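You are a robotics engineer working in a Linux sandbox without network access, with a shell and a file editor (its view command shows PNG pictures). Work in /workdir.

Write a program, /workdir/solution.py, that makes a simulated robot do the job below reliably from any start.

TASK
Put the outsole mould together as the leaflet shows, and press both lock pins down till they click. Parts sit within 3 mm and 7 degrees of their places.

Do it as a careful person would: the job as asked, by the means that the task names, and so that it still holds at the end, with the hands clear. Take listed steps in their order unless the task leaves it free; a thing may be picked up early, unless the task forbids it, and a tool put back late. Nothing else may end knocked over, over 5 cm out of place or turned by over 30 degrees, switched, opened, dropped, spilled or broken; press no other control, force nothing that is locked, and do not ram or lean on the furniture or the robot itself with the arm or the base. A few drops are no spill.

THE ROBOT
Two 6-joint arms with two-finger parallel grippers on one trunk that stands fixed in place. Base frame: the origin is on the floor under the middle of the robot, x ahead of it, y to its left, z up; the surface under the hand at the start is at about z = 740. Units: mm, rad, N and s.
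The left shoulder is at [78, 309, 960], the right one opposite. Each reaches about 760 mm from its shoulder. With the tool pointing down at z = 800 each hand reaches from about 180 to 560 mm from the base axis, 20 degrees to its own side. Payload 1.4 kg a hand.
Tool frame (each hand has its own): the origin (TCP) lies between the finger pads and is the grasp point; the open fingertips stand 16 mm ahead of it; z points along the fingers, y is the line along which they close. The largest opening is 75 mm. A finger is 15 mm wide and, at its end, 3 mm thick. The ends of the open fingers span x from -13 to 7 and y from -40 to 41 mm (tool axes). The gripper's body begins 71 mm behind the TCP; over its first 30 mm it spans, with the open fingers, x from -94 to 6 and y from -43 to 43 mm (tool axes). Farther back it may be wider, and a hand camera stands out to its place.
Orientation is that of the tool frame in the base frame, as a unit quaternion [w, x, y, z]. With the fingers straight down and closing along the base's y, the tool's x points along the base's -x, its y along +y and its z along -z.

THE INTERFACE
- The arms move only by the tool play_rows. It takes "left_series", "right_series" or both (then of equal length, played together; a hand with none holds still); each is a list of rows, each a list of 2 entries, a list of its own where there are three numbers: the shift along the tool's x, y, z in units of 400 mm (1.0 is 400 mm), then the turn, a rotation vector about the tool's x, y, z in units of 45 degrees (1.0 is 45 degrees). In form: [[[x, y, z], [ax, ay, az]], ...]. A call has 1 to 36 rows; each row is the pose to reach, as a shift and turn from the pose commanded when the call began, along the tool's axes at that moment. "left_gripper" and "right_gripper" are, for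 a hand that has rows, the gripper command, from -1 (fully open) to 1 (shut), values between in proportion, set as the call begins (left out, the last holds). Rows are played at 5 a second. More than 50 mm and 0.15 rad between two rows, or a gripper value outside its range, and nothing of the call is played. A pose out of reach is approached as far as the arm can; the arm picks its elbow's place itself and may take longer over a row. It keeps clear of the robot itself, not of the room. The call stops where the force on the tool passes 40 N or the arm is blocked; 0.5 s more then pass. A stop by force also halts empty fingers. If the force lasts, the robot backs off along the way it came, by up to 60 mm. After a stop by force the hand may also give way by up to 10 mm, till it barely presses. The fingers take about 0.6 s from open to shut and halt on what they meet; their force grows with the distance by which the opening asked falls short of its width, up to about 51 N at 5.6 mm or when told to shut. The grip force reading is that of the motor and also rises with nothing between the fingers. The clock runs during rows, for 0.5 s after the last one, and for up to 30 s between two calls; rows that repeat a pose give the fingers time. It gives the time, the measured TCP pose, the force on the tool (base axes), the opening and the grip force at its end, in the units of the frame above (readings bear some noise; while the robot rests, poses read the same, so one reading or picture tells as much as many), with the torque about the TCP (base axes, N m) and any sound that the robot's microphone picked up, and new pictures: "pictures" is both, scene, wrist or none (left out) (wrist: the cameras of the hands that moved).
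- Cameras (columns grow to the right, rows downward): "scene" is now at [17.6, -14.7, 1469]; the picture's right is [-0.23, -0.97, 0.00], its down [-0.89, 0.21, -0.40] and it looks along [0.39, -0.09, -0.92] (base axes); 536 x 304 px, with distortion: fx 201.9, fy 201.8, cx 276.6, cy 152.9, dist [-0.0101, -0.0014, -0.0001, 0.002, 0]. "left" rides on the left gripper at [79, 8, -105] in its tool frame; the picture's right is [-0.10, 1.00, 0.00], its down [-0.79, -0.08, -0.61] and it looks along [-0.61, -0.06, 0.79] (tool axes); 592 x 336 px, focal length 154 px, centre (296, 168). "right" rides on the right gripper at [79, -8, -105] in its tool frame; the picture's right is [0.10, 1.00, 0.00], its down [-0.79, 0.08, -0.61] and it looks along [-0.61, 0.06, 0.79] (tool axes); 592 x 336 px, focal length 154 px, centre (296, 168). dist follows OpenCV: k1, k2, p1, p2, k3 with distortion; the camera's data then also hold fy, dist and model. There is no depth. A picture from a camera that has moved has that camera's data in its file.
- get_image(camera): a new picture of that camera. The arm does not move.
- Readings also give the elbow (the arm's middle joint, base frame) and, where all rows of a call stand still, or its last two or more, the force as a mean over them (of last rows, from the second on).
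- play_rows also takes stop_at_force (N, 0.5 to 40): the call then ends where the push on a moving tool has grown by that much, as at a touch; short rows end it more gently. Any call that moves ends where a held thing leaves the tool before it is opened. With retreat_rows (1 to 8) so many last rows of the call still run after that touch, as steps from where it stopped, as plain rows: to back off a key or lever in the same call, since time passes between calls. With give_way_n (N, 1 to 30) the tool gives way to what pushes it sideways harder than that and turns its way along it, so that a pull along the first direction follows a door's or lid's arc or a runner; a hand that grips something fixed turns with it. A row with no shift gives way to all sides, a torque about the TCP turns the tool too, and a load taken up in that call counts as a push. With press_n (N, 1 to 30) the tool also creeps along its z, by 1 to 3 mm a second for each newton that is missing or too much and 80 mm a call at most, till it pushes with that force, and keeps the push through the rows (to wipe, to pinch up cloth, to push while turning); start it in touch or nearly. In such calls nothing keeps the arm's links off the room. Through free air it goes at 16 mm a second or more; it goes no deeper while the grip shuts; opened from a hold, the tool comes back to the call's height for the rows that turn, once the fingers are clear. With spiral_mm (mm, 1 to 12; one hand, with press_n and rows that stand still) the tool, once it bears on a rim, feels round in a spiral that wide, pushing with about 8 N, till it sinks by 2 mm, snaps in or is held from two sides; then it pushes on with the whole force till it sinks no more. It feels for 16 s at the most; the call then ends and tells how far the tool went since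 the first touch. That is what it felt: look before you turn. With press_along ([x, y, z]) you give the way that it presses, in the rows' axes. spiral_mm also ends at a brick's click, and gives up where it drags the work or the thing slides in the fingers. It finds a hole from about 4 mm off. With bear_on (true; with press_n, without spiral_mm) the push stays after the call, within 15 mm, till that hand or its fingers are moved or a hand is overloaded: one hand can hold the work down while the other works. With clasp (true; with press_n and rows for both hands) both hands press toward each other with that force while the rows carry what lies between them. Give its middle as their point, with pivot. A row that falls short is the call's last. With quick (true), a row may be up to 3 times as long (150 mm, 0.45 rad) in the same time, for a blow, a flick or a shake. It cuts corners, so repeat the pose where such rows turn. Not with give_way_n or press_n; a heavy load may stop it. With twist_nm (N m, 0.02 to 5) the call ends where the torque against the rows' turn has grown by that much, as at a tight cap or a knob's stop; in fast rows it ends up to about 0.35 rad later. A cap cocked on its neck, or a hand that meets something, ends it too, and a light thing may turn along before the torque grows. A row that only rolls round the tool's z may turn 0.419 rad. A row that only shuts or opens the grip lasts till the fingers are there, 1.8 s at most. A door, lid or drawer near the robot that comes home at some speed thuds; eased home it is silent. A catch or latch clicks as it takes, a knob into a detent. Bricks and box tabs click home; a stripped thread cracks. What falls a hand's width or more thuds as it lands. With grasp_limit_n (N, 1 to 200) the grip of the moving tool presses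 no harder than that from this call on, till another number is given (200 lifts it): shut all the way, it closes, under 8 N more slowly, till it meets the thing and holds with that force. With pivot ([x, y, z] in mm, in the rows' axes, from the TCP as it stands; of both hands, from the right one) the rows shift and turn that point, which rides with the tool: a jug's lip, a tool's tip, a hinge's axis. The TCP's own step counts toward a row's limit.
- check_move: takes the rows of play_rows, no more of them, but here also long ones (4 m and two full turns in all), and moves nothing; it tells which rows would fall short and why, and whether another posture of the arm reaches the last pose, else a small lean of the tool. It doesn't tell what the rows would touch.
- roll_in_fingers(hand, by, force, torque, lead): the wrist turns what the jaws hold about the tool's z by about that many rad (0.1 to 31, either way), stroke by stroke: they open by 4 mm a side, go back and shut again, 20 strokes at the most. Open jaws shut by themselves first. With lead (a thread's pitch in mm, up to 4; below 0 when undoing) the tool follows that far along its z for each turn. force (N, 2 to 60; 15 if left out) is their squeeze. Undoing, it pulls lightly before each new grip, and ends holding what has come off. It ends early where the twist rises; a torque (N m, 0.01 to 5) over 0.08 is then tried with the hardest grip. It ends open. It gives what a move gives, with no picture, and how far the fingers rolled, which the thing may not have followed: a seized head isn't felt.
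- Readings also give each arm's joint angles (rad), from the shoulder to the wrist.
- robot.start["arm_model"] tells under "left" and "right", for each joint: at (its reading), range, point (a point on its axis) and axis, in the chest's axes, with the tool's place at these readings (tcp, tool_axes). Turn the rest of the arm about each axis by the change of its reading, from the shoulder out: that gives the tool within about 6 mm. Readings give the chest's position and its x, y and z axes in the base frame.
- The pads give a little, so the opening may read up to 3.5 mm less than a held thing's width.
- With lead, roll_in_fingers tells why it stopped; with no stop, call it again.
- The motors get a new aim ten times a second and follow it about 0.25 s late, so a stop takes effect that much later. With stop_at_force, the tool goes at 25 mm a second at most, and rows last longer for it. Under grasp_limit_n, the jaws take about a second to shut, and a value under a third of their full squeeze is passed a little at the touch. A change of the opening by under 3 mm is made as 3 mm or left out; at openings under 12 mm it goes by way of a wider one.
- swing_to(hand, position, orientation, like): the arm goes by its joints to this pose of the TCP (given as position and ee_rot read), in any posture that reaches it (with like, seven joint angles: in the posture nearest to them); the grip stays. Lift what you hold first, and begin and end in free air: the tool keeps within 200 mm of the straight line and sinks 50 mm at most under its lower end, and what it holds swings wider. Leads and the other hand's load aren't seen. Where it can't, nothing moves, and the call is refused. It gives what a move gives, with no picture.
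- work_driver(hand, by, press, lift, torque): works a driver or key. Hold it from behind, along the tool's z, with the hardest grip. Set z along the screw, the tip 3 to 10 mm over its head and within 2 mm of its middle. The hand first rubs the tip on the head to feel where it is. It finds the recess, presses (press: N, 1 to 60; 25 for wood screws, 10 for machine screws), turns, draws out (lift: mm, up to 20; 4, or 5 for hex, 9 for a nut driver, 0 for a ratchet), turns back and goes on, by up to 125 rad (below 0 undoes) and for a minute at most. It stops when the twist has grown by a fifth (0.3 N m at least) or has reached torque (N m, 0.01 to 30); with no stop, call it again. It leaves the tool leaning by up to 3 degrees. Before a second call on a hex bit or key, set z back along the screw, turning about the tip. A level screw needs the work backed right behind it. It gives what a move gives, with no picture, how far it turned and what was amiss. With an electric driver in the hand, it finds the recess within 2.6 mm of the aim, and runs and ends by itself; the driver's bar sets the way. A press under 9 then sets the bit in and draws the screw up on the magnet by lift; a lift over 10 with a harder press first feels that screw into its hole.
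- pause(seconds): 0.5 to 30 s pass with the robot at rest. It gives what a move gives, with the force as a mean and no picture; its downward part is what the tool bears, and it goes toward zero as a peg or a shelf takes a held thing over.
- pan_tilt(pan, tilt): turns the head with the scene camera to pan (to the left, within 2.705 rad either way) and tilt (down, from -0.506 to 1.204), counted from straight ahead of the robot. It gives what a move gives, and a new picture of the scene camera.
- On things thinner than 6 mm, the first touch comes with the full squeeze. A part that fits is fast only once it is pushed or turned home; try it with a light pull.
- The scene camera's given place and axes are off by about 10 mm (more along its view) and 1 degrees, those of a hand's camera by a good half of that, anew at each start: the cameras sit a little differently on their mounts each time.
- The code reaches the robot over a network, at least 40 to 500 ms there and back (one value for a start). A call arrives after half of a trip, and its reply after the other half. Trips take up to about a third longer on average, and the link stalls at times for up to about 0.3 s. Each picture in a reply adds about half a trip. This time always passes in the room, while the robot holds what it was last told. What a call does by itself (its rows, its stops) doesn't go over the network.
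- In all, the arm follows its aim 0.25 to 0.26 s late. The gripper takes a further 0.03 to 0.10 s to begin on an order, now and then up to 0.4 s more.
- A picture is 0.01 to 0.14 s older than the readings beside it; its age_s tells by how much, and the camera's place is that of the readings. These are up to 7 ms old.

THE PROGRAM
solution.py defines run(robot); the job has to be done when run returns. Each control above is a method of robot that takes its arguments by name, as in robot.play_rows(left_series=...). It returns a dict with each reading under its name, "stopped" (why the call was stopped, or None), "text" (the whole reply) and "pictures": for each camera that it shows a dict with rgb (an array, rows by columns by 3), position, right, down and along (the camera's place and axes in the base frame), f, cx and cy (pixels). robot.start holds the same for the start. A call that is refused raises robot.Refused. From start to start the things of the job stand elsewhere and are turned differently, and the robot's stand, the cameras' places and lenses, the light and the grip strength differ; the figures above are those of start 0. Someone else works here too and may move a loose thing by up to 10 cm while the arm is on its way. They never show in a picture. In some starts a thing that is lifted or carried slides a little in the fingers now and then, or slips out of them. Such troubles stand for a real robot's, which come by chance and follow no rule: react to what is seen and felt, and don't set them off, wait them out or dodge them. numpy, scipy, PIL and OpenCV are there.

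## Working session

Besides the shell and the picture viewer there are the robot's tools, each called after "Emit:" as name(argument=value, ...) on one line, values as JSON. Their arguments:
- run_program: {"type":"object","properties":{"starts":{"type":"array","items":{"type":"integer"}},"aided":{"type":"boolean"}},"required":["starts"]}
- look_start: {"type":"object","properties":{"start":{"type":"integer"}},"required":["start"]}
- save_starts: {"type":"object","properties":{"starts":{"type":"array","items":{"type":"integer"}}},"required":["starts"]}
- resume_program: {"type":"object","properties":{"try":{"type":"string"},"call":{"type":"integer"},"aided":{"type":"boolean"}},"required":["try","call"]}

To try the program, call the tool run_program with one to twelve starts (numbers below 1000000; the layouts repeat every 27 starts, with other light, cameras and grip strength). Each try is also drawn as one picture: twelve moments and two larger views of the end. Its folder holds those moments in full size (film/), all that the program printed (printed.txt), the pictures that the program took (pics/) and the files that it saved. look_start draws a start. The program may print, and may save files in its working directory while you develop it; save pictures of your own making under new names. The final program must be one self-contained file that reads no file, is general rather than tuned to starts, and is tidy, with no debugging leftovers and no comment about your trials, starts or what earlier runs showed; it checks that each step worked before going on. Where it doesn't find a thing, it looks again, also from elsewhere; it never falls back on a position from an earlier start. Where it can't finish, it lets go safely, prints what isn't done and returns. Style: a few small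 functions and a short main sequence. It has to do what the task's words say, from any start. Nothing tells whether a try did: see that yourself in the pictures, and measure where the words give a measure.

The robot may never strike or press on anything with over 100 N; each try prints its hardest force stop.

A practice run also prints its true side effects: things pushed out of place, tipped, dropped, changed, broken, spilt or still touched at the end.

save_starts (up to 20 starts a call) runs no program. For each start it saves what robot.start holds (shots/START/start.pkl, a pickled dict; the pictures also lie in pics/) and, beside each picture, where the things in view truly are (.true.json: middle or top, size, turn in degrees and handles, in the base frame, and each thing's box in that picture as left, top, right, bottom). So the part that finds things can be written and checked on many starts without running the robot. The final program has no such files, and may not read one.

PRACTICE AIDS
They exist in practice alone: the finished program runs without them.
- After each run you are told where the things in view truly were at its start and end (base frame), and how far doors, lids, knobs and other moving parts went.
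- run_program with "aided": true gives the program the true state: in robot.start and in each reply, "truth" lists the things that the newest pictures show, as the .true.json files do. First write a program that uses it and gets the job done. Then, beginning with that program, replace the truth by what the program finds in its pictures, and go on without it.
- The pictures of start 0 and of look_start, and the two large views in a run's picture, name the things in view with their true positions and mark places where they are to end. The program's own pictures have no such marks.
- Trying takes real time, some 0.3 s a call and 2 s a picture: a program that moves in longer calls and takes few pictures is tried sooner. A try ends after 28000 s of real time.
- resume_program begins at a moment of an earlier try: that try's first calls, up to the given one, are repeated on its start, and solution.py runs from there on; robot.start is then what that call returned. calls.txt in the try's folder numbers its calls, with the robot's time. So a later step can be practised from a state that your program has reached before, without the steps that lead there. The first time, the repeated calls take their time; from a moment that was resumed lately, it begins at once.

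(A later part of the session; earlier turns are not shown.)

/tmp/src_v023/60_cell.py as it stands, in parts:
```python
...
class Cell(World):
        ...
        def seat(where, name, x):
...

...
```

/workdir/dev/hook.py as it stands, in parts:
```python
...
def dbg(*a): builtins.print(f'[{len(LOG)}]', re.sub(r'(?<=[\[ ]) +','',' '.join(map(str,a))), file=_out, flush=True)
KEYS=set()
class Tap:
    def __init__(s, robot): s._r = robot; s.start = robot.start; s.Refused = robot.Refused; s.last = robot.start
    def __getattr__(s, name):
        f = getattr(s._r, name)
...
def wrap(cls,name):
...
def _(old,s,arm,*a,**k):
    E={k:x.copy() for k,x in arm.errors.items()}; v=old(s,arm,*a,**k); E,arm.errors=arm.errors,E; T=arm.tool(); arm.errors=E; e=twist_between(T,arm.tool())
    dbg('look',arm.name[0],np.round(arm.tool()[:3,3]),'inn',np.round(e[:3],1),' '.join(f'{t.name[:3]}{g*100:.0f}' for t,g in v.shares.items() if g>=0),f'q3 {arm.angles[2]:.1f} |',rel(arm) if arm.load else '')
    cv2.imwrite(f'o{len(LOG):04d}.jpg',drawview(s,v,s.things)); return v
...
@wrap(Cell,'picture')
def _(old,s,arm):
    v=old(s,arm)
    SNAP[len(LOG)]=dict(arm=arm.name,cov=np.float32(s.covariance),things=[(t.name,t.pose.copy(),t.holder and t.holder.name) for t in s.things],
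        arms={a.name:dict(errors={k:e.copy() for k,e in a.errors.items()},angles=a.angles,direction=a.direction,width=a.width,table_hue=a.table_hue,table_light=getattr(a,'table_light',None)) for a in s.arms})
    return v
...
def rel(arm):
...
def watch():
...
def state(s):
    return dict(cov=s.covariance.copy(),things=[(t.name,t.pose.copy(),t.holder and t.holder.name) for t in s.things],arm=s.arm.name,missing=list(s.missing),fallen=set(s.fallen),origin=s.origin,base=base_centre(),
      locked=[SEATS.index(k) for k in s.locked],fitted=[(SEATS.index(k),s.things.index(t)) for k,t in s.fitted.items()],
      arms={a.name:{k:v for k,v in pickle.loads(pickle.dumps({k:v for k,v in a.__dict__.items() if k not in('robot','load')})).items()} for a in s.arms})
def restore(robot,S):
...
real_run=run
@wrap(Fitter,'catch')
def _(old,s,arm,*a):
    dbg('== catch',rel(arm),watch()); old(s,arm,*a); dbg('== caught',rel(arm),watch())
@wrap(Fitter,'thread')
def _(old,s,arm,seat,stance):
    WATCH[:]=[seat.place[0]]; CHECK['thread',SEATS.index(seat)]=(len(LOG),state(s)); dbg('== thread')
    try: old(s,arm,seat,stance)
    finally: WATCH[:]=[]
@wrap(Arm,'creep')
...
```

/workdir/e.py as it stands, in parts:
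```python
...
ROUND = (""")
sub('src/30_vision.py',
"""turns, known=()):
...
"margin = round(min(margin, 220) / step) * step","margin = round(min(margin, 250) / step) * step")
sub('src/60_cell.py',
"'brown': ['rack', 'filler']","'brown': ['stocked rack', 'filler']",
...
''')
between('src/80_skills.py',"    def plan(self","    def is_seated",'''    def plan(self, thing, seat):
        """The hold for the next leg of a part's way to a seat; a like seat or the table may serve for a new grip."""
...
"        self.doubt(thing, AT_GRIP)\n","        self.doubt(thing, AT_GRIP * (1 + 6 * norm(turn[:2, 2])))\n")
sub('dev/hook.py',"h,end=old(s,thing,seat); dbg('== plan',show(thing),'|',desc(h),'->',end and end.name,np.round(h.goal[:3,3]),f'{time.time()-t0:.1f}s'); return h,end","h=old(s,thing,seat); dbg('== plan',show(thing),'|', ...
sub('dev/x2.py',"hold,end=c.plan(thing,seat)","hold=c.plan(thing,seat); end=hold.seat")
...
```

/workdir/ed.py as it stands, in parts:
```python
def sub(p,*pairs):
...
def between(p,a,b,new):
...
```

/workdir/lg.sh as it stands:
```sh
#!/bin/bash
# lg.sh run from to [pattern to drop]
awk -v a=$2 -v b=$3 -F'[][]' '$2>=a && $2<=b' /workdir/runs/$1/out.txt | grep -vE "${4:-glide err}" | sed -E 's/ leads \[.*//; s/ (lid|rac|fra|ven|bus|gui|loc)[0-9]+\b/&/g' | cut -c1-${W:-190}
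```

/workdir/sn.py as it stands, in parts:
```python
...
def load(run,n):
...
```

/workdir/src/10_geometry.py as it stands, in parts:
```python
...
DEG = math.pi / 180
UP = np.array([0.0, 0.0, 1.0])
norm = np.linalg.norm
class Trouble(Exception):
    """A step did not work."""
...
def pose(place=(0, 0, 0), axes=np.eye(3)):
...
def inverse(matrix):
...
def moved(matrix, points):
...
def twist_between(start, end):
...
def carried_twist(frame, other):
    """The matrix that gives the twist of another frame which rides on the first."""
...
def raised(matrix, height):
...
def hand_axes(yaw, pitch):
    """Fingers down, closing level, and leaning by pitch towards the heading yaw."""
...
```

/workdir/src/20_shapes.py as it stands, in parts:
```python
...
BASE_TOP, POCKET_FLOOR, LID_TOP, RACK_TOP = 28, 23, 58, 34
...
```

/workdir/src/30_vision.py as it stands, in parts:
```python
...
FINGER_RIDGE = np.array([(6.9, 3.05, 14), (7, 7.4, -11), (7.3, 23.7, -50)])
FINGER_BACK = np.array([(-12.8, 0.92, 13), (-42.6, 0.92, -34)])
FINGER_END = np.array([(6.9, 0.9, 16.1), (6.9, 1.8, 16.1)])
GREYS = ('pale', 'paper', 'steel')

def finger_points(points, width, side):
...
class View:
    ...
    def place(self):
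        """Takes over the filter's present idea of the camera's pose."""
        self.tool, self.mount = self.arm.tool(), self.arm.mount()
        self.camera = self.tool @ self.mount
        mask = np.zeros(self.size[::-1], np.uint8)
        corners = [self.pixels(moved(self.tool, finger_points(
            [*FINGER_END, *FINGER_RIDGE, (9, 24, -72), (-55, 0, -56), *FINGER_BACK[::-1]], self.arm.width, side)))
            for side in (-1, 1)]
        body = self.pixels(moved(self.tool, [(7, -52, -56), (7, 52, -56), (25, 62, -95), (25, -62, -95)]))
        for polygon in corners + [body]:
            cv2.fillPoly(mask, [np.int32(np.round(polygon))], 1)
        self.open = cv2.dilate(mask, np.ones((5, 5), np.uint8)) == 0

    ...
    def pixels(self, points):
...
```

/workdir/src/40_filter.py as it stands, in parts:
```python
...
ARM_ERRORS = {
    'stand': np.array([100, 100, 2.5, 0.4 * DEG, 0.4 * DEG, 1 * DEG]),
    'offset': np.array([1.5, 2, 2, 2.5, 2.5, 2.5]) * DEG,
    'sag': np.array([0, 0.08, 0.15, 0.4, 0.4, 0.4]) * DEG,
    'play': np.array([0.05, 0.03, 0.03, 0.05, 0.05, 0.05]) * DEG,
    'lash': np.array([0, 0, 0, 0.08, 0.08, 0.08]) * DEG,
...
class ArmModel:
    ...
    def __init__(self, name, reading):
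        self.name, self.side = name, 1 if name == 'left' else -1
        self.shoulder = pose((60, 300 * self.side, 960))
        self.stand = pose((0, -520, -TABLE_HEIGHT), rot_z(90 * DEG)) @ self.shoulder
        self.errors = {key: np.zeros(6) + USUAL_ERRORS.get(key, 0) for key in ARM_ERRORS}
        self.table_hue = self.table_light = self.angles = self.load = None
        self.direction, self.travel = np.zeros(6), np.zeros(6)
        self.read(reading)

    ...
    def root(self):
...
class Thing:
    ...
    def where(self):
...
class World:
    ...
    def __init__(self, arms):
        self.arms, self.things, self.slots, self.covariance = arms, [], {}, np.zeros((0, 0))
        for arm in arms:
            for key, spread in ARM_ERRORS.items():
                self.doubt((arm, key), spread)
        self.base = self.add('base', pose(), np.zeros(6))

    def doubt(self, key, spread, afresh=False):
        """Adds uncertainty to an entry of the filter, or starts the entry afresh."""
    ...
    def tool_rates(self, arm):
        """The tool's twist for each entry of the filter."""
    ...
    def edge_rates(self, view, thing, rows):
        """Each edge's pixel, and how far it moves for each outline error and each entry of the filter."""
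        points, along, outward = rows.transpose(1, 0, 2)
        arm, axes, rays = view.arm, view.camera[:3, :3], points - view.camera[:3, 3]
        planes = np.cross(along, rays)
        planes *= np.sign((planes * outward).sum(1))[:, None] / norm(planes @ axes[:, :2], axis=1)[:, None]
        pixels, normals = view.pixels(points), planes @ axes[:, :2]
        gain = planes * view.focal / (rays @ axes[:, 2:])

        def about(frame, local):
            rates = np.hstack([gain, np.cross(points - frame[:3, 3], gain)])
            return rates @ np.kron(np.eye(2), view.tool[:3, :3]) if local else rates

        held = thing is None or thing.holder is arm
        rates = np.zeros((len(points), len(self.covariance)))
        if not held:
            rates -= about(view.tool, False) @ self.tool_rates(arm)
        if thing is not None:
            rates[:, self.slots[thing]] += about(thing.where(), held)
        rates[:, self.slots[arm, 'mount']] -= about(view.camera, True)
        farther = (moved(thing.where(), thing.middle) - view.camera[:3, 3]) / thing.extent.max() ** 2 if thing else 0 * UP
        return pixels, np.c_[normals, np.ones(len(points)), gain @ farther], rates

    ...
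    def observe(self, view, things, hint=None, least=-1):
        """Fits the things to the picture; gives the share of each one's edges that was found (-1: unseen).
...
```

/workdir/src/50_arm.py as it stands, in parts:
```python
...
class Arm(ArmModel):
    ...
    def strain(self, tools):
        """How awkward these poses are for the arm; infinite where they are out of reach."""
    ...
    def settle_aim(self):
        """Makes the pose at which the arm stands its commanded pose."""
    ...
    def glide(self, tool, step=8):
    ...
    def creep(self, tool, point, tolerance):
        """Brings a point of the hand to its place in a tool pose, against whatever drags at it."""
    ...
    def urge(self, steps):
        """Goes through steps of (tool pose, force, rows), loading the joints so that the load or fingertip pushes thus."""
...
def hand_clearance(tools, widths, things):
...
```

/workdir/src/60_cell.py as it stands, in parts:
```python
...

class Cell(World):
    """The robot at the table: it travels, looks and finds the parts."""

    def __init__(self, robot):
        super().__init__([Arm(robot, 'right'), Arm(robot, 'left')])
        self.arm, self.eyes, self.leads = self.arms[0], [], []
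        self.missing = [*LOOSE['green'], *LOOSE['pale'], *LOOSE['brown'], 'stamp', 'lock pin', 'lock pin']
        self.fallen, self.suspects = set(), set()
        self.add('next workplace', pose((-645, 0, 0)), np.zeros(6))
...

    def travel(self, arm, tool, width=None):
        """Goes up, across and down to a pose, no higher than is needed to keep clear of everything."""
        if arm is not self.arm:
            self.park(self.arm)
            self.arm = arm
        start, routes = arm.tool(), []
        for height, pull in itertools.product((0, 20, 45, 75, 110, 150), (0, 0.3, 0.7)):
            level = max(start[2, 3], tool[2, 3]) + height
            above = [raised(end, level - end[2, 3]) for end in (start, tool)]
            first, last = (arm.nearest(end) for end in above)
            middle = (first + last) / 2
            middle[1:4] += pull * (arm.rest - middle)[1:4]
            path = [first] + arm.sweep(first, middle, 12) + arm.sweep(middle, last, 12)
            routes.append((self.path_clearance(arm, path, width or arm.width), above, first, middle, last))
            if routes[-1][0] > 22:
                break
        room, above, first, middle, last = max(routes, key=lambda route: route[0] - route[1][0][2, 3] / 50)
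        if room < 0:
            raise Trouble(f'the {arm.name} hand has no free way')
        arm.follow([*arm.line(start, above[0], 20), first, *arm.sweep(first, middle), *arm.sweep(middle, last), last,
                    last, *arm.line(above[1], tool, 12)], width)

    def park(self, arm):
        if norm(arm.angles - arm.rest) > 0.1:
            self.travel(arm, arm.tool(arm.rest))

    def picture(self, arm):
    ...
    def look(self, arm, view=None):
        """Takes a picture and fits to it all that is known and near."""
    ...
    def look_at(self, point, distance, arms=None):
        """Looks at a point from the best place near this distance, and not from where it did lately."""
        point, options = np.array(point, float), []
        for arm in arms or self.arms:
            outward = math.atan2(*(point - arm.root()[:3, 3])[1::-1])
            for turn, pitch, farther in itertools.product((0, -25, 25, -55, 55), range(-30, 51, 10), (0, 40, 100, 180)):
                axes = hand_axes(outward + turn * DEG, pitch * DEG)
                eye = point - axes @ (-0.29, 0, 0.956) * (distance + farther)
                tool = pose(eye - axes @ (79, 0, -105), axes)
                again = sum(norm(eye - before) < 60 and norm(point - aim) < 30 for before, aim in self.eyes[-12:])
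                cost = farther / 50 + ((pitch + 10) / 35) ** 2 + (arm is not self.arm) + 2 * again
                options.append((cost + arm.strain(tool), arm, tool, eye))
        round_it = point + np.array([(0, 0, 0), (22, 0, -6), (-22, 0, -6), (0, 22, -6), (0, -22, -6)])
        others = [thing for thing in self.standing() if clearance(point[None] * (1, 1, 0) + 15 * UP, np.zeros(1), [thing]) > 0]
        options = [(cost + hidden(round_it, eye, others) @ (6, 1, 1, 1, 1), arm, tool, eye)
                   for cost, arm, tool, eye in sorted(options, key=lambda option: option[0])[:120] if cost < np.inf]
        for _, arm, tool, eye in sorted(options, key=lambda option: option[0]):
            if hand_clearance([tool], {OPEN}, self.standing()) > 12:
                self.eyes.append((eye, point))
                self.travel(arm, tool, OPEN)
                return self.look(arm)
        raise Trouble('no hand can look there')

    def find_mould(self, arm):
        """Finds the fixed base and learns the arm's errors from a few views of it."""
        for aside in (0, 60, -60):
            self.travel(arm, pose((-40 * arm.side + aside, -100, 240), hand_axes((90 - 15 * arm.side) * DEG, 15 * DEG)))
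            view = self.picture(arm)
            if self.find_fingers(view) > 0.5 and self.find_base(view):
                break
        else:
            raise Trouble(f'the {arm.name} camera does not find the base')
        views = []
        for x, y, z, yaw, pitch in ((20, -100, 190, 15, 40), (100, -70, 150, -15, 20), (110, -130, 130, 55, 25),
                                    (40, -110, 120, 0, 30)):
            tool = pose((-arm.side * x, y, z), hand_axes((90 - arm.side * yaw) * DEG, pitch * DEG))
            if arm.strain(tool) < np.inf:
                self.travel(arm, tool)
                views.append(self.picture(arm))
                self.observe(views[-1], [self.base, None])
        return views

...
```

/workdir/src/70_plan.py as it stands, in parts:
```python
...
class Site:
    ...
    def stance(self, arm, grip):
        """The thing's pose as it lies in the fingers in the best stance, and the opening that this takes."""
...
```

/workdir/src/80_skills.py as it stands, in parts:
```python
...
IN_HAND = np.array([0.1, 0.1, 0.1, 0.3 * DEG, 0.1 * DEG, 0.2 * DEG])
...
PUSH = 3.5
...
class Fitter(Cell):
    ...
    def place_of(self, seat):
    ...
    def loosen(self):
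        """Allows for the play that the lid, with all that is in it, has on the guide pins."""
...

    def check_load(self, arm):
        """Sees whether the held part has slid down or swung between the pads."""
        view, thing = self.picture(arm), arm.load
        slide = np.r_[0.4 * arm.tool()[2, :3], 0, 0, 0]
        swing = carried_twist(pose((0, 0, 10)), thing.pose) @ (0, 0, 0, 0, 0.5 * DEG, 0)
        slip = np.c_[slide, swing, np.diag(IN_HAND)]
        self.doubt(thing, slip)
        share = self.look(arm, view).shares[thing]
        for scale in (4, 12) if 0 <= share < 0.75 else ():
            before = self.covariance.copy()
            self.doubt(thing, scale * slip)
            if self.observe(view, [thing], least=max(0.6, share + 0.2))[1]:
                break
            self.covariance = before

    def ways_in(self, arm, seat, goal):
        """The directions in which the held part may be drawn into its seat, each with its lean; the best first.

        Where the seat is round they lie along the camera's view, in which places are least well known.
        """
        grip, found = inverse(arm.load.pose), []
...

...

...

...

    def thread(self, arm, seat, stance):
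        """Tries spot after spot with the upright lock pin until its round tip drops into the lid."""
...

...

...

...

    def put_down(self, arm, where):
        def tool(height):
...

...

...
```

```bash
cd /workdir && cp -r src src_bak2 && python3 - <<'E'
from ed import *
between('src/40_filter.py',"        def about(frame, local):","        farther = (moved(","""        def about(frame, axes=np.eye(4)):
            return np.hstack([gain, np.cross(points - frame[:3, 3], gain)]) @ np.kron(np.eye(2), axes[:3, :3])

        holder = thing.holder if thing else arm
        rates = np.zeros((len(points), len(self.covariance)))
        if holder is not arm:
            rates -= about(view.tool) @ self.tool_rates(arm)
            if holder:
                rates += about(holder.tool()) @ self.tool_rates(holder)
        if thing:
            rates[:, self.slots[thing]] += about(thing.where(), holder.tool() if holder else np.eye(4))
        rates[:, self.slots[arm, 'mount']] -= about(view.camera, view.tool)
""")
sub('src/40_filter.py',"""        for arm in arms:
            for key, spread in ARM_ERRORS.items():""","""        for arm, other in zip(arms, arms[::-1]):
            arm.other = other
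            for key, spread in ARM_ERRORS.items():""",
"self.table_hue = self.table_light = self.angles = self.load = None","self.table_hue = self.table_light = self.angles = self.load = self.other = None")
between('src/30_vision.py',"        corners = [self.pixels(moved(self.tool, finger_points(","        self.open = ","""        for arm in (self.arm, self.arm.other):
            fingers = [finger_points(FINGER_OUTLINE, arm.width, side) for side in (-1, 1)]
            for part in fingers + [BODY_FRONT if arm is self.arm else BODY]:
                corners = moved(arm.tool(), part)
                if arm is self.arm:
                    cv2.fillPoly(mask, [np.int32(np.round(self.pixels(corners)))], 1)
                elif moved(inverse(self.camera), corners)[:, 2].min() > 20:
                    cv2.fillPoly(mask, [cv2.convexHull(np.int32(np.round(self.pixels(corners))))], 1)
""")
sub('src/30_vision.py',"GREYS = (","""FINGER_OUTLINE = np.array([*FINGER_END, *FINGER_RIDGE, (9, 24, -72), (-55, 0, -56), *FINGER_BACK[::-1]])
BODY_FRONT = np.array([(7, -52, -56), (7, 52, -56), (25, 62, -95), (25, -62, -95)])
BODY = np.array(list(itertools.product((-94, 25), (-52, 52), (-62, -160))))
GREYS = (""")

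between('src/60_cell.py',"    def travel(self, arm, tool, width=None):","        start, routes =",'''    def travel(self, arm, tool, width=None):
        """Takes a hand to a pose, after the other hand has made room."""
        if arm is not self.arm:
            self.park(self.arm)
            self.arm = arm
        self.route(arm, tool, width)

    def route(self, arm, tool, width=None):
        """Goes up, across and down to a pose, no higher than is needed to keep clear of everything."""
''')
sub('src/60_cell.py',"            self.travel(arm, arm.tool(arm.rest))","            self.route(arm, arm.tool(arm.rest))",
"""                axes = hand_axes(outward + turn * DEG, pitch * DEG)
                eye = point - axes @ (-0.29, 0, 0.956) * (distance + farther)
                tool = pose(eye - axes @ (79, 0, -105), axes)
""","""                tool, eye = looking(point, distance + farther, outward + turn * DEG, pitch * DEG)
""",
"""class Cell(World):""",'''def looking(point, distance, yaw, pitch):
    """The tool's pose and the camera's place for a look at a point just beyond the fingers."""
    axes = hand_axes(yaw, pitch)
    eye = point - axes @ (-0.29, 0, 0.956) * distance
    return pose(eye - axes @ (79, 0, -105), axes), eye


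class Cell(World):''',
"""    def find_mould(self, arm):""",'''    @contextlib.contextmanager
    def watching(self, arm, point):
        """Has the other hand look at a point from the side for as long as this one works there."""
        watcher, options = arm.other, []
        outward = math.atan2(*(point - watcher.root()[:3, 3])[1::-1])
        for turn, pitch, distance in itertools.product(range(-40, 41, 10), (30, 40, 50), (235, 270, 310)):
            tool, _ = looking(point, distance, outward + turn * DEG, pitch * DEG)
            alike = (tool[:3, 1] @ arm.tool()[:3, 1]) ** 2
            if hand_clearance([tool], {0}, self.standing()) > 15:
                options.append((watcher.strain(tool) + distance / 20 + (50 - pitch) / 10 + 12 * alike, tool))
        try:
            self.route(watcher, min(options, key=lambda option: option[0])[1], 0)
            yield watcher
        finally:
            self.park(watcher)

    def find_mould(self, arm):''')

between('src/80_skills.py',"    def check_load(self, arm):","    def ways_in",'''    def check_load(self, arm, watcher=None):
        """Sees, with this hand's camera or a watcher's, whether the held part has slid down or swung between the pads."""
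        view, thing = self.picture(watcher or arm), arm.load
        slide = np.r_[0.4 * arm.tool()[2, :3], 0, 0, 0]
        swing = carried_twist(pose((0, 0, 10)), thing.pose) @ (0, 0, 0, 0, (2 if watcher else 0.5) * DEG, 0)
        slip = np.c_[slide, swing, np.diag(IN_HAND)]
        self.doubt(thing, slip)
        share = self.look(view.arm, view).shares[thing]
        for scale in (4, 12) if 0 <= share < 0.75 else ():
            before = self.covariance.copy()
            self.doubt(thing, scale * slip)
            if self.observe(view, [thing], least=max(0.6, share + 0.2))[1]:
                break
            self.covariance = before

''')
between('src/80_skills.py',"    def thread(self, arm, seat, stance):","    def put_down",'''    def steer(self, arm, watcher, target, tolerance):
        """Looks from two sides and moves until the held pin stands this near to the pose that target gives."""
        pin = arm.load
        for _ in range(5):
            self.check_load(arm, watcher)
            self.look(arm)
            miss = twist_between(pin.where(), target())
            if norm(miss[:3] * (1, 1, 0.3)) < tolerance and norm(miss[3:5]) < 1.5 * DEG:
                return
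            arm.creep(target() @ inverse(pin.pose), pin.pose[:3, 3], tolerance / 2)
        if norm(miss[:2]) > 3:
            raise Trouble('the lock pin does not follow the hand')

    def thread(self, arm, seat, stance):
        """Lowers a lock pin upright through the lid and along the middle of the base's hole till its lock takes it.

        A lock that takes its pin aslant or off centre jerks the lid, which throws the vents out.
        """
        pin, middle = arm.load, np.array([*seat.place[:2], 0.0])

        def standing(spot, tip):
            return pose((*spot[:2], tip), stance[:3, :3])

        def tool(spot, tip):
            return standing(spot, tip) @ inverse(pin.pose)

        self.loosen()
        self.travel(arm, tool(middle, LID_TOP + 25))
        self.check_load(arm)
        with self.watching(arm, middle + (LID_TOP + 20) * UP) as watcher:
            self.check_load(arm, watcher)
            arm.glide(tool(middle, LID_TOP + 8))
            arm.settle_aim()
            for _ in range(5):
                self.steer(arm, watcher, lambda: standing(self.place_of(seat)[:3, 3], LID_TOP + 2), 0.7)
                touch = tool(self.place_of(seat)[:3, 3], LID_TOP - 8)
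                arm.urge([(touch, 0 * UP, 8), (touch, 0 * UP, 1)])
                self.loosen()
                if pin.where()[2, 3] < LID_TOP - 5:
                    break
                arm.settle_aim()
                arm.glide(raised(arm.tool(), 7))
            else:
                raise Trouble('the lock pin does not go in')
            self.steer(arm, watcher, lambda: standing(middle, LID_TOP - 10), 0.7)
            arm.urge([(tool(middle, LID_TOP - 16), 0 * UP, 5), (tool(middle, LID_TOP - 22), -PUSH * UP, 6)])
            arm.urge([(tool(middle, LID_TOP - 24), -force * UP, rows) for force, rows in ((PUSH, 1), (7, 4), (7, 2))])
            arm.settle_aim()

''')
between('dev/hook.py',"@wrap(Fitter,'catch')","@wrap(Fitter,'thread')","""@wrap(Fitter,'steer')
def _(old,s,arm,*a):
    old(s,arm,*a); dbg('== steered',rel(arm),watch())
""")
sub('dev/hook.py',"""    try: old(s,arm,seat,stance)
""","""    try: old(s,arm,seat,stance); dbg('== caught',rel(arm),watch())
""","def _(old,s,arm):\n    p=arm.load.pose.copy(); old(s,arm);","def _(old,s,arm,*a):\n    p=arm.load.pose.copy(); old(s,arm,*a);",
"if k not in('robot','load')","if k not in('robot','load','other')",
"rel(arm) if arm.load else '')","rel(arm) if arm.load else rel(arm.other) if arm.other.load else '')")
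E
python3 res.py 044_start5 "('thread',13)" "c.thread(c.arm,SEATS[13],pose((120,0,35),rot_z(120*DEG))); t=c.arm.load; c.release(c.arm); c.is_seated(t,SEATS[13]); c.fitted[SEATS[13]]=t; c.fit(SEATS[14]); c.mend(); [c.lock(s) for s in LOCKS]; c.mend(); c.park(c.arm)"; W=200 ./lg.sh 044_start5 530 560
```

```text
resume 044_start5 at call 551
[530] look l [258. -180. 42.] inn [-0.4 0. -0.4] bas79 loc84 q3 -0.2 | lock pin [235.4 -192.2 31.2] up [49.7 28.4] yaw -102.9 err [0. 0.2 1.1]
[531]  urge lag [-0.7 -0.8 1.4] [-0.1 -0.1 -0.1] F [1.1 0.7 2.4] lock pin [233.9 -192. 10. ] up [49.6 28.6] yaw -45.6 err [-0.6 0.4 -0.1] 
[533]  grip 14.3 moved [-0.4 -0.1 -0.3] w 14.5 T [256.1 -179.6 20.8]
[536] look l [257. -179. 51.] inn [0.1 -0.1 -0.1] bas82 loc57 q3 -0.2 | 
[540] look r [247. -146. 53.] inn [0.3 -0.4 0.2] lid97 q3 0.2 | 
[540]  recognise [283. -170. 0.] lock pin@-61:0.77 lock pin@114:0.44 lock pin@20:0.34 -> lock pin [237.1 -197. 10.1] yaw 30.0 up [49.6 28.6] true err [0.7 -1.5 0. ] yaw -61 tilt 90
[540] == plan lock pin [237. -198.2 10.1] yaw -150.4 up [48.9 29.8] true err [0.2 -2.1 0. ] yaw -61 tilt 90 | r c8.0 w20 p-35/56 y31/121 o32 tilt0.00 -> lock pin [120. 0. 35.] 0.1s
[542] look r [290. -168. 53.] inn [-0.1 -0.1 0.1] bas98 fra2 lid76 loc68 q3 0.4 | 
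[545] look r [292. -165. 36.] inn [-0. 0.3 0.1] bas100 fra0 loc60 q3 0.4 | 
[547] look r [292. -165. 19.] inn [0.1 0.2 0. ] bas84 loc65 q3 0.4 | 
[548]  grip 0 moved [0.1 0.4 -0.5] w 18.5 T [291.8 -165.1 18.7]
[549] look r [292. -165. 19.] inn [0. 0.1 0. ] bas92 loc52 q3 0.4 | lock pin [236.8 -198.8 10.1] up [49.2 29.4] yaw -14.9 err [0.1 -2.8 0.3]
[551] look r [291. -168. 47.] inn [0. -0.2 -0.1] bas99 fra2 lid62 loc66 q3 0.4 | lock pin [236.2 -201.6 38.8] up [49.1 29.4] yaw -0.6 err [0.5 -1.6 1.6]
[551] == thread
[553] look r [124. -10. 151.] inn [0.9 0.5 0.2] bas95 rac68 ven37 ven86 bus85 gui66 fra1 lid83 loc70 q3 0.5 | lock pin [120. -3.5 86.8] up [0.6 -0.7] yaw 120.4 err [1. -0.9 -0.2]
[553] == slid [-2.3 1. 2. ] [-0.2 -3.6 0.4] lock pin [117.9 -1.3 87.3] up [2.8 -3.4] yaw 120.4 err [0.1 -0.1 0.2]
[556] look r [123. -10. 134.] inn [-0.5 -0.9 -0.8] bas89 rac77 ven33 ven81 bus71 gui68 fra1 lid82 loc92 q3 0.5 | lock pin [119.9 -2.9 69.6] up [0.6 -1.5] yaw 121.1 err [-0.1 0.3 0.6]
[558] look r [123. -7. 126.] inn [-0.6 0. 0.5] bas94 rac70 ven34 ven87 bus66 gui74 fra1 lid76 loc95 q3 0.5 | lock pin [119.8 -0.4 60.9] up [0.4 -1.2] yaw 120.6 err [-0.3 0. -0.1]
[559]  urge lag [-0.7 0.7 -0.6] [-0.1 0.2 -0.1] F [0.1 -2.6 3.1] lock pin [118.7 0.1 54.9] up [0.4 -0.8] yaw 120.6 err [-0.4 -0.3 -1.1] V(58,-0,60)t0y-134 G(94,-0,40)t0 L(119,-0,57)t5 
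```

Emit:
resume_program(try="044_start5", call=551, aided=true)

```text
start 5: the program ran to its end; ended at 1556 s after 183 calls; force stops 1, the hardest at 40 N; side effects: none; picture: runs/045_start5/film.png
truly, at the start (base frame, mm): heel tread plate middle [554.0, -152.0, 752.0], turned -77.0 degrees; arch tread plate middle [379.0, -139.0, 747.0], turned -43.0 degrees; ball tread plate middle [691.0, -198.0, 747.0], turned -69.0 degrees; toe tread plate middle [376.0, -222.0, 747.0], turned -83.0 degrees; heel filler middle [508.0, -286.0, 745.0], turned 5.0 degrees; mould frame middle [368.0, 57.0, 751.0], turned -66.0 degrees; mould lid middle [459.0, 288.0, 755.0], turned -8.0 degrees; guide pin middle [567.0, 385.0, 782.0], turned -90.0 degrees; air vent middle [353.0, 385.0, 776.0], turned -90.0 degrees; guide pin middle [527.0, 385.0, 782.0], turned -90.0 degrees; air vent middle [319.0, 385.0, 776.0], turned -90.0 degrees; pouring bush middle [393.0, 385.0, 779.0], turned -90.0 degrees; lock pin middle [402.0, 482.0, 750.0], turned 102.0 degrees; lock pin middle [633.0, 388.0, 750.0], turned -54.0 degrees; yellow sandal middle [377.0, 645.0, 760.0], turned -5.0 degrees; shoe box lid flap middle [452.0, 730.0, 741.0], turned to 0.0 degrees (shut 90.0, open 0.0)
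truly, at the end (base frame, mm): mould frame middle [496.0, 60.0, 779.0], turned -90.0 degrees; mould lid middle [496.0, 60.0, 805.0], turned -89.0 degrees; guide pin middle [496.0, 154.0, 780.0], turned -123.0 degrees; air vent middle [497.0, 2.0, 800.0], turned -134.0 degrees; guide pin middle [497.0, -34.0, 780.0], turned -146.0 degrees; air vent middle [495.0, 127.0, 800.0], turned -135.0 degrees; pouring bush middle [495.0, 96.0, 803.0], turned -104.0 degrees; lock pin middle [406.0, 483.0, 750.0], turned 100.0 degrees; lock pin middle [497.0, -59.0, 805.0], turned -116.0 degrees; yellow sandal middle [377.0, 645.0, 760.0], turned -5.0 degrees; buckle pack middle [527.0, 645.0, 751.0], turned -82.0 degrees; shoe box lid flap middle [452.0, 730.0, 741.0], turned to 0.0 degrees (shut 90.0, open 0.0); shoe box lid middle [452.0, 826.0, 741.0], turned to 0.0 degrees (shut 90.0, open 0.0); shoe box left lid wing middle [573.0, 823.0, 741.0], turned to 0.0 degrees (shut 90.0, open 0.0)
truly, parts that move: shoe box lid flap turns from 90 (shut) to 0 (open) degrees: 0 at the start, 0 to 0 on the way, 0 at the end; shoe box right lid wing turns from 90 (shut) to 0 (open) degrees: 0 at the start, 0 to 0 on the way, 0 at the end; shoe box lid turns from 90 (shut) to 0 (open) degrees: 0 at the start, 0 to 0 on the way, 0 at the end; shoe box left lid wing turns from 90 (shut) to 0 (open) degrees: 0 at the start, 0 to 0 on the way, 0 at the end
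 File "solution.py", line 1773, in fit
    raise Trouble(f'the {seat.name} is not in its place')
<run_path>.Trouble: the lock pin is not in its place
```

```bash
cd /workdir && W=230 ./lg.sh 045_start5 0 400 "glide err" | sed -E 's/ (bas|rac|ven|bus|gui|fra|lid)[0-9]+//g; s/ yaw [-0-9.]+//' | head -120
```

```text
[0] == thread
[2] look r [123. -9. 148.] inn [0.1 0.3 0.6] loc60 q3 0.5 | lock pin [120. -2.1 84. ] up [0.1 -0.6] err [0.8 -0.4 -0. ]
[2] == slid [-2.4 1. 2. ] [-0.1 -3.7 0.3] lock pin [118.1 -0.1 84.3] up [2. -3.] err [-0.1 0.3 0.2]
[4] look l [47. -43. 164.] inn [-0.1 0.4 0.8] loc75 q3 0.2 | lock pin [120.1 -3.6 83.4] up [-0.7 1.4] err [0.4 -0.9 0.4]
[4] == slid [3.1 0. -2.9] [0. 5.2 -0.1] lock pin [120.1 -3.6 83.4] up [-0.7 1.4] err [0.4 -0.9 0.4]
[7] look l [47. -43. 164.] inn [-0. -0.3 -0.1] loc70 q3 0.2 | lock pin [119.2 -1.4 67. ] up [-0.2 0.3] err [0.7 -0.2 0. ]
[8] look r [123. -8. 131.] inn [-0. -0.9 -1.2] loc75 q3 0.6 | lock pin [119.4 -2.6 66. ] up [-0.3 0.5] err [0.9 -1.3 -1. ]
[19]  creep 11 [0.4 -0.6 -0.9] [-0.1 1.4 0.5] V(58,-0,60)t0y-134 G(94,-0,40)t0 L(120,2,61)t0 
[20] look l [47. -44. 162.] inn [0.3 -0. 0.3] loc86 q3 0.2 | lock pin [119.1 1.1 59.2] up [0.5 -0.9] err [-1. -1.4 -0.9]
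[20] == slid [-1. 0. 1.3] [-0. -1.2 0. ] lock pin [119.1 1.1 59.2] up [0.5 -0.9] err [-1. -1.4 -0.9]
[21] look r [124. -6. 124.] inn [0.8 0.2 -0.3] loc84 q3 0.6 | lock pin [120. 1.4 59.2] up [0.5 -0.7] err [-0.1 -0.9 -0.8]
[27]  creep 6 [0.3 0. -0.1] [0.3 -0.3 -0.6] V(58,-0,60)t0y-134 G(94,-0,40)t0 L(119,2,62)t1 
[28] look l [47. -45. 162.] inn [-0.6 -0.1 -0.6] loc84 q3 0.2 | lock pin [119.4 1. 60.1] up [0.3 -0.4] err [0.2 -1.2 -0.9]
[29] look r [124. -6. 126.] inn [0. 0.6 0.6] loc90 q3 0.6 | lock pin [119.4 1.7 60.8] up [0.3 -0.4] err [0.2 -0.5 -0.2]
[40]  creep 11 [0.9 -0.6 -1.3] [0.3 -1.3 0.8] V(58,-0,60)t0y-134 G(94,-0,40)t0 L(120,-1,60)t2 
[41] look l [47. -46. 161.] inn [0.4 -0.1 0.7] loc83 q3 0.2 | lock pin [120.8 -1.1 58.7] up [-0.5 0.7] err [0.2 0.4 -0.3]
[42] look r [124. -8. 124.] inn [-0.4 -0.5 -0.1] loc89 q3 0.6 | lock pin [120.4 -1.5 58.5] up [-0.6 0.7] err [-0.3 -0.1 -0.5]
[50]  creep 8 [0.1 -0.2 0.1] [-0.3 -1.2 -1.9] V(58,-0,60)t0y-134 G(94,-0,40)t0 L(119,-0,61)t1 
[51] look l [47. -46. 160.] inn [0.3 0. 0.4] loc84 q3 0.2 | lock pin [119.5 0. 59.8] up [0.1 -0.2] err [0.2 -0. -1.2]
[52] look r [124. -7. 125.] inn [0. -0. 0.] loc89 q3 0.6 | lock pin [119.6 -0. 59.7] up [0. -0.] err [0.3 -0. -1.3]
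[52] == steered lock pin [119.6 -0. 59.7] up [0. -0.] err [0.3 -0. -1.3] V(58,-0,60)t0y-134 G(94,-0,40)t0 L(119,-0,62)t1 
[53]  urge lag [-0.7 0.8 1. ] [-0. 0.3 -0.1] F [0.1 -0.2 0.7] lock pin [118.4 1.1 51.1] up [0.3 0. ] err [0.3 -0.9 -1.9] V(58,1,60)t0y-134 G(94,-0,40)t0 L(118,2,54)t1 
[54] look l [47. -46. 160.] inn [0.4 -0.2 -0.4] loc85 q3 0.2 | lock pin [118.4 1.2 51.3] up [0.4 -0.1] err [0.3 -0.8 -1.7]
[55] look r [123. -6. 117.] inn [-0.1 0.1 0.3] loc91 q3 0.6 | lock pin [118.2 1.4 51.8] up [0.4 -0.1] err [0.1 -0.6 -1.2]
[62]  creep 7 [-0.1 0.1 -0.5] [-0.8 1.4 -1.2] V(58,-0,60)t0y-134 G(94,-0,40)t0 L(119,-0,49)t1 
[63] look l [47. -47. 160.] inn [-0. -0.1 0.9] loc70 q3 0.2 | lock pin [119.6 0.3 47.5] up [0. -0.3] err [0.3 0.2 -0.5]
[64] look r [123. -7. 112.] inn [-0.3 -0.3 -0.2] loc89 q3 0.6 | lock pin [119.5 0.1 47.6] up [-0.1 -0.3] err [0.1 -0. -0.4]
[64] == steered lock pin [119.5 0.1 47.6] up [-0.1 -0.3] err [0.1 -0. -0.4] V(58,-0,60)t0y-134 G(94,-0,40)t0 L(119,-0,49)t1 
[65]  urge lag [-0.2 -0.6 1.9] [0. 0.3 -0. ] F [1.3 -3.7 6.7] lock pin [119.3 -0.6 37.9] up [0.3 -0. ] err [0.2 -0.6 -3.1] V(58,-0,60)t0y-134 G(94,-0,40)t0 L(119,-0,42)t1 
[66]  urge lag [-0.7 -1.1 -2.8] [-0.4 0. 0.2] F [0.7 -2. 6.7] lock pin [119.1 -1.6 31.2] up [0. 0.4] err [-0.2 -1.3 -3.8] V(58,-0,60)t0y-134 G(94,-0,40)t0 L(119,-0,36)t1 
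[68] == caught lock pin [119.1 -0.3 33.2] up [0.1 0. ] err [-0.2 -0.2 -0.8] V(58,-0,60)t0y-134 G(94,-0,40)t0 L(119,-0,35)t1 
[69]  grip 26.5 moved [-0.2 -0.1 -0. ] w 26.4 T [122.9 -7.4 97.9]
[72] look r [123. -7. 128.] inn [-0.3 0.5 1. ] loc54 q3 0.6 | 
[74] look r [108. 22. 137.] inn [1.5 0.7 -0.2] loc84 q3 -0.2 | 
[74] == seated True lock pin [119.3 -0.5 35.7] up [0.2 -0.5] true err [0.1 -0.7 1.7] yaw -26 tilt 1
[74] ===== 14 lock pin t 1289.5
[77] look l [-437. -75. 63.] inn [-0.6 -0.3 -2. ] q3 -0.1 | 
[77]  recognise [-420. -115. 0.] lock pin@-167:0.66 lock pin@100:0.38 lock pin@24:0.33 -> lock pin [-429.5 -65.2 10.1] up [9.9 -56.4] true err [-2.4 -0.7 0. ] yaw 192 tilt 90
[77] == plan lock pin [-430.1 -65.7 10.1] up [11.6 -56.1] true err [-2.1 -1. 0.1] yaw 192 tilt 90 | l c9.8 w20 p45/-45 y102/-29 o32 tilt-0.00 -> lock pin [-121. -2. 35.] 0.1s
[79] look l [-414. -135. 51.] inn [0.2 0.5 0.6] loc47 q3 0.9 | 
[81] look l [-415. -135. 35.] inn [-0.1 -0.2 -0.2] loc46 q3 0.9 | 
[84] look l [-416. -133. 18.] inn [0.5 0.3 0.3] loc30 q3 0.9 | 
[85]  grip 0 moved [0. 0. 0.] w 18.5 T [-416.5 -133.5 18.4]
[86] look l [-416. -133. 18.] inn [0.3 0. -0.1] loc52 q3 0.9 | lock pin [-429.9 -65.7 9.8] up [11.5 -56.1] err [-2. -1. -0.3]
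[88] look l [-418. -131. 50.] inn [-0.4 0. 0.2] loc35 q3 0.9 | lock pin [-431.5 -63.5 41.7] up [11.7 -56.1] err [-1.5 -0.9 -0.6]
[88] == slid [1.7 0. 1.6] [-0.3 2.6 -0.4] lock pin [-431.6 -63.6 39.4] up [12. -56.] err [-1.4 -0.9 -1.5]
[88] == thread
[90] look l [-113. -5. 151.] inn [0.5 -0.2 -0.4] loc99 q3 -0.4 | lock pin [-119.8 -1.3 81. ] up [-0.1 -0.3] err [-2.1 0.5 2. ]
[91] SOUND right hand out of reach, approached as far as the arm can: row 20 (row 20: the arm would meet the other arm; short by 30.0 mm and 0.035 rad)
[92] TROUBLE the right arm fell short: out of reach
[93] == recover 18.5
[100] look l [-415. -134. 36.] inn [0.8 0.2 -0.6] loc48 q3 1.0 | lock pin [-428.7 -65.8 27.7] up [11.3 -56.2] err [-1.8 -1.2 -1.9]
[101]  urge lag [1.6 -0.7 0.7] [0.1 -0.2 -0. ] F [0.6 -1.6 5. ] lock pin [-428.1 -66.2 9.2] up [11.3 -56.2] err [-1.3 -0.6 -1.8] 
[103]  grip 26.5 moved [0. 0. 0.] w 26.4 T [-414.5 -134.3 16.6]
[106] look l [-417. -133. 50.] inn [-0.7 0.4 0.8] loc62 q3 1.0 | 
[108] look l [-414. -75. 66.] inn [-0.3 0.2 -0.3] q3 -0.0 | 
[108]  recognise [-418. -114. 0.] lock pin@9:0.67 lock pin@-159:0.45 lock pin@100:0.40 -> lock pin [-428.1 -63.5 10.1] up [9.9 -56.4] true err [-2. 1. 0.] yaw 190 tilt 90
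[108] == plan lock pin [-428.9 -64.6 10.1] up [10.6 -56.3] true err [-2.4 -0. 0. ] yaw 190 tilt 90 | l c9.8 w20 p45/-46 y101/-28 o32 tilt0.00 -> lock pin [-120. -2. 36.] 0.1s
[110] look l [-415. -133. 52.] inn [0.2 -0.2 -0.2] loc38 q3 0.9 | 
[110] TROUBLE the lock pin is not where it was
[110] == recover 32.0
[115] look l [-457. -89. 60.] inn [-0.5 0. -1.1] q3 -0.3 | 
[115]  recognise [-415. -115. 0.] lock pin@14:0.46 lock pin@94:0.39 lock pin@-137:0.25 -> None
[115]  recognise [-426. -118. 0.] lock pin@15:0.45 lock pin@160:0.35 lock pin@-142:0.24 -> None
[117] look l [-425. -91. 70.] inn [-0.5 -0.1 0.2] q3 0.4 | 
[117]  recognise [-418. -112. 0.] lock pin@10:0.60 lock pin@-144:0.35 lock pin@-87:0.29 -> lock pin [-428.5 -65.5 10.1] up [9.9 -56.4] true err [-2.5 -1.1 0. ] yaw 190 tilt 90
[117] == plan lock pin [-428.3 -66.9 10.1] up [10.7 -56.3] true err [-1.8 -2.4 -0. ] yaw 190 tilt 90 | l c9.8 w20 p45/-46 y101/-28 o32 tilt-0.00 -> lock pin [-120. -2. 36.] 0.1s
[119] look l [-413. -135. 51.] inn [-0.1 0.5 0. ] loc33 q3 0.9 | 
[119] TROUBLE the lock pin is not where it was
[119] == recover 32.0
[124] look l [-428. -96. 69.] inn [0.1 -0.2 -0.3] q3 0.4 | 
[124]  recognise [-422. -113. 0.] lock pin@-169:0.70 lock pin@166:0.23 lock pin@-61:0.17 -> lock pin [-429.9 -64.1 10.1] up [9.9 -56.4] true err [-3.8 0.3 0. ] yaw 190 tilt 90
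[124] == plan lock pin [-428.1 -65.1 10.1] up [10.2 -56.4] true err [-1.9 -0.6 0. ] yaw 190 tilt 90 | l c9.8 w20 p45/-46 y100/-28 o32 tilt-0.00 -> lock pin [-121. -2. 36.] 0.1s
[126] look l [-415. -134. 52.] inn [0.2 0.5 0.3] loc44 q3 0.9 | 
[128] look l [-416. -134. 35.] inn [-0. 0.4 0. ] loc43 q3 0.9 | 
[131] look l [-417. -135. 18.] inn [0.5 -0.1 -0.1] loc32 q3 0.9 | 
[132]  grip 0 moved [-0.4 0.3 0.1] w 18.5 T [-416.9 -134.2 17.7]
[133] look l [-417. -134. 18.] inn [0.3 0.1 -0.1] loc29 q3 0.9 | lock pin [-429. -65.4 9.8] up [10.5 -56.3] err [-1.6 -1.9 -0.3]
[135] look l [-417. -134. 48.] inn [-0.1 0.3 0.3] loc25 q3 0.9 | lock pin [-429.6 -65. 39.6] up [10.5 -56.3] err [-1.2 -2.5 -0.3]
[135] == slid [2.3 0. 2.2] [-0.2 2.9 -0.1] lock pin [-429.6 -65.1 36.6] up [10.7 -56.2] err [-1.1 -2.5 -1.8]
[135] == thread
[137] look l [-113. -4. 152.] inn [0.4 -0.1 -0.5] loc98 q3 -0.4 | lock pin [-119.1 -0.1 81.7] up [-0.2 -0.5] err [-1.5 0.6 3.7]
[138] SOUND right hand out of reach, approached as far as the arm can: row 21 (row 21: the arm would meet the other arm; short by 28.0 mm and 0.035 rad)
[139] TROUBLE the right arm fell short: out of reach
[140] == recover 18.5
[147] look l [-416. -134. 36.] inn [0.5 0.2 -0.4] loc35 q3 1.0 | lock pin [-427.7 -64.6 29.3] up [10. -56.4] err [-1.6 -2.2 -1.5]
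[148]  urge lag [-1.1 0.2 1.1] [0.2 -0.2 0.3] F [-0.1 0.1 4.1] lock pin [-429.6 -65. 9.8] up [10.4 -56.3] err [-1.3 -2.5 -2.3] 
[150]  grip 26.5 moved [-0.4 0.2 0.2] w 26.4 T [-417.8 -133.7 16.7]
[153] look l [-419. -132. 50.] inn [-0.6 0.4 0.6] loc75 q3 1.0 | 
[155] look l [-415. -118. 98.] inn [-0. -0.9 -0.8] q3 0.6 | 
[155]  recognise [-423. -109. 0.] lock pin@11:0.74 lock pin@-73:0.33 lock pin@97:0.23 -> lock pin [-429.9 -61.3 10.1] up [9.9 -56.4] true err [-1.8 -0.8 0. ] yaw 190 tilt 90
[155] == plan lock pin [-429.2 -61.1 10.1] up [9.3 -56.5] true err [-1.4 -0.7 0. ] yaw 190 tilt 90 | l c9.8 w20 p45/-46 y99/-28 o32 tilt-0.00 -> lock pin [-120. -3. 36.] 0.1s
[157] look l [-417. -129. 53.] inn [-0.1 1.1 1. ] loc40 q3 0.9 | 
[157] TROUBLE the lock pin is not where it was
[157] == recover 31.7
[162] look l [-430. -91. 70.] inn [-0.2 -1. -0.7] q3 0.3 | 
[162]  recognise [-424. -113. 0.] lock pin@-164:0.75 lock pin@-166:0.35 lock pin@-7:0.30 -> lock pin [-431.9 -62.1 10.1] up [9.9 -56.4] true err [-3.8 -1.6 0. ] yaw 190 tilt 90
[162] == plan lock pin [-429.6 -62.4 10.1] up [10. -56.4] true err [-1.5 -2. 0. ] yaw 190 tilt 90 | l c9.8 w20 p45/-46 y100/-28 o32 tilt-0.00 -> lock pin [-120. -3. 36.] 0.1s
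[164] look l [-416. -130. 53.] inn [-0.1 1. 0.7] loc36 q3 0.9 | 
[164] TROUBLE the lock pin is not where it was
[164] == recover 32.3
[169] look l [-416. -114. 152.] inn [-0.6 -0.2 -0.7] q3 -0.0 | 
[169]  recognise [-421. -111. 0.] lock pin@-173:0.68 lock pin@-79:0.42 lock pin@-29:0.35 -> lock pin [-430.2 -60.3 10.1] up [9.9 -56.4] true err [-2.1 0.2 0. ] yaw 190 tilt 90
[169] == plan lock pin [-429.8 -60.6 10.1] up [10.1 -56.4] true err [-1.6 -0.1 0. ] yaw 190 tilt 90 | l c9.8 w20 p45/-45 y100/180 o32 tilt0.00 -> lock pin [-120. -3. 36.] 0.1s
[171] look l [-417. -129. 53.] inn [-0. 0.3 0.3] loc34 q3 0.9 | 
[171] TROUBLE the lock pin is not where it was
[171] == recover 32.3
[176] look l [-410. -61. 61.] inn [0.8 0. -1.3] q3 -0.3 | 
[176]  recognise [-420. -112. 0.] lock pin@-169:0.46 lock pin@5:0.38 lock pin@-91:0.34 -> None
[178] look l [-457. -86. 60.] inn [-0.3 -0.3 0.2] q3 -0.3 | 
[178]  recognise [-421. -113. 0.] lock pin@-163:0.60 lock pin@-94:0.33 lock pin@-158:0.23 -> lock pin [-430.6 -61.6 10.1] up [9.9 -56.4] true err [-2.5 -1.1 0. ] yaw 190 tilt 90
[178] == plan lock pin [-428.6 -59.8 10.1] up [8.5 -56.7] true err [-1.3 0.5 0. ] yaw 190 tilt 90 | l c9.9 w20 p45/-46 y99/-28 o32 tilt0.00 -> lock pin [-120. -3. 36.] 0.1s
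[180] look l [-416. -128. 52.] inn [1.3 1.2 0.4] loc33 q3 0.9 | 
[180] TROUBLE the lock pin is not where it was
[180] == recover 32.3
[183] TROUBLE the lock pin is not in its place
[183]  ~~~~~^^^^^^^^^^^
```

```bash
cd /workdir && python3 - <<'E'
import cv2,numpy as np
r='runs/045_start5/'
def crop(n,cx,cy,w=200,h=140,s=3):
    im=cv2.imread(r+f'o{n:04d}.jpg'); c=im[max(cy-h,0):cy+h,max(cx-w,0):cx+w]; return cv2.resize(c,(600,420),interpolation=cv2.INTER_CUBIC)
a=np.hstack([crop(110,592,260,130,91),crop(131,592,300,130,91)]); b=np.hstack([crop(20,592,230,170,119),crop(21,592,400,170,119)])
cv2.imwrite('v/a.png',np.vstack([a,b]))
E
grep -n "STOPPED" runs/045_start5/out.txt; cat sn.py
```

```text
from core import *
import core,functools
class Fake:
    Refused=Exception
    def __init__(s,st): s.start=st
@functools.lru_cache(2)
def files(run): return pickle.load(open(f'/workdir/runs/{run}/log.pkl','rb')),pickle.load(open(f'/workdir/runs/{run}/snap.pkl','rb'))
def load(run,n):
    (st,L),S=files(run); S=S[n]; c=[x for x in (globals().get('Fitter'),globals().get('Cell')) if x][0](Fake(st)); A={a.name:a for a in c.arms}
    for t in list(c.things): c.remove(t)
    for name,where,h in S['things']:
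        t=c.add(name,where.copy(),np.zeros(6)); t.holder=A.get(h)
        if h: A[h].load=t
    c.base=c.things[0]; c.covariance=np.float64(S['cov'])
    for h,d in S['arms'].items():
        A[h].__dict__.update({k:({kk:vv.copy() for kk,vv in v.items()} if k=='errors' else v) for k,v in d.items()}); A[h].aim=A[h].angles
    a=A[S['arm']]; c.arm=a
    return c,a,View(a,L[n-1][2]['pictures'][a.name])
def ortho(v,M,z,w,h,res):
    u,t=np.meshgrid((np.arange(int(w*res))+.5)/res-w/2,-((np.arange(int(h*res))+.5)/res-h/2))
    P=moved(M,np.stack([u,t,np.full_like(u,z)],-1)); return np.clip(sampled(v.rgb,v.pixels(P))[...,::-1]*150/np.exp(v.arm.table_light),0,255).astype(np.uint8)
def crop(c,v,point,things,half=45,scale=6):
    im=drawview(c,v,[t for t in things if t.prisms[0].tone],scale); x,y=np.int32(v.pixels(np.array(point,float))*scale); im=np.pad(im,((half*scale,)*2,(half*scale,)*2,(0,0)))
    return im[y:y+2*half*scale,x:x+2*half*scale]
```

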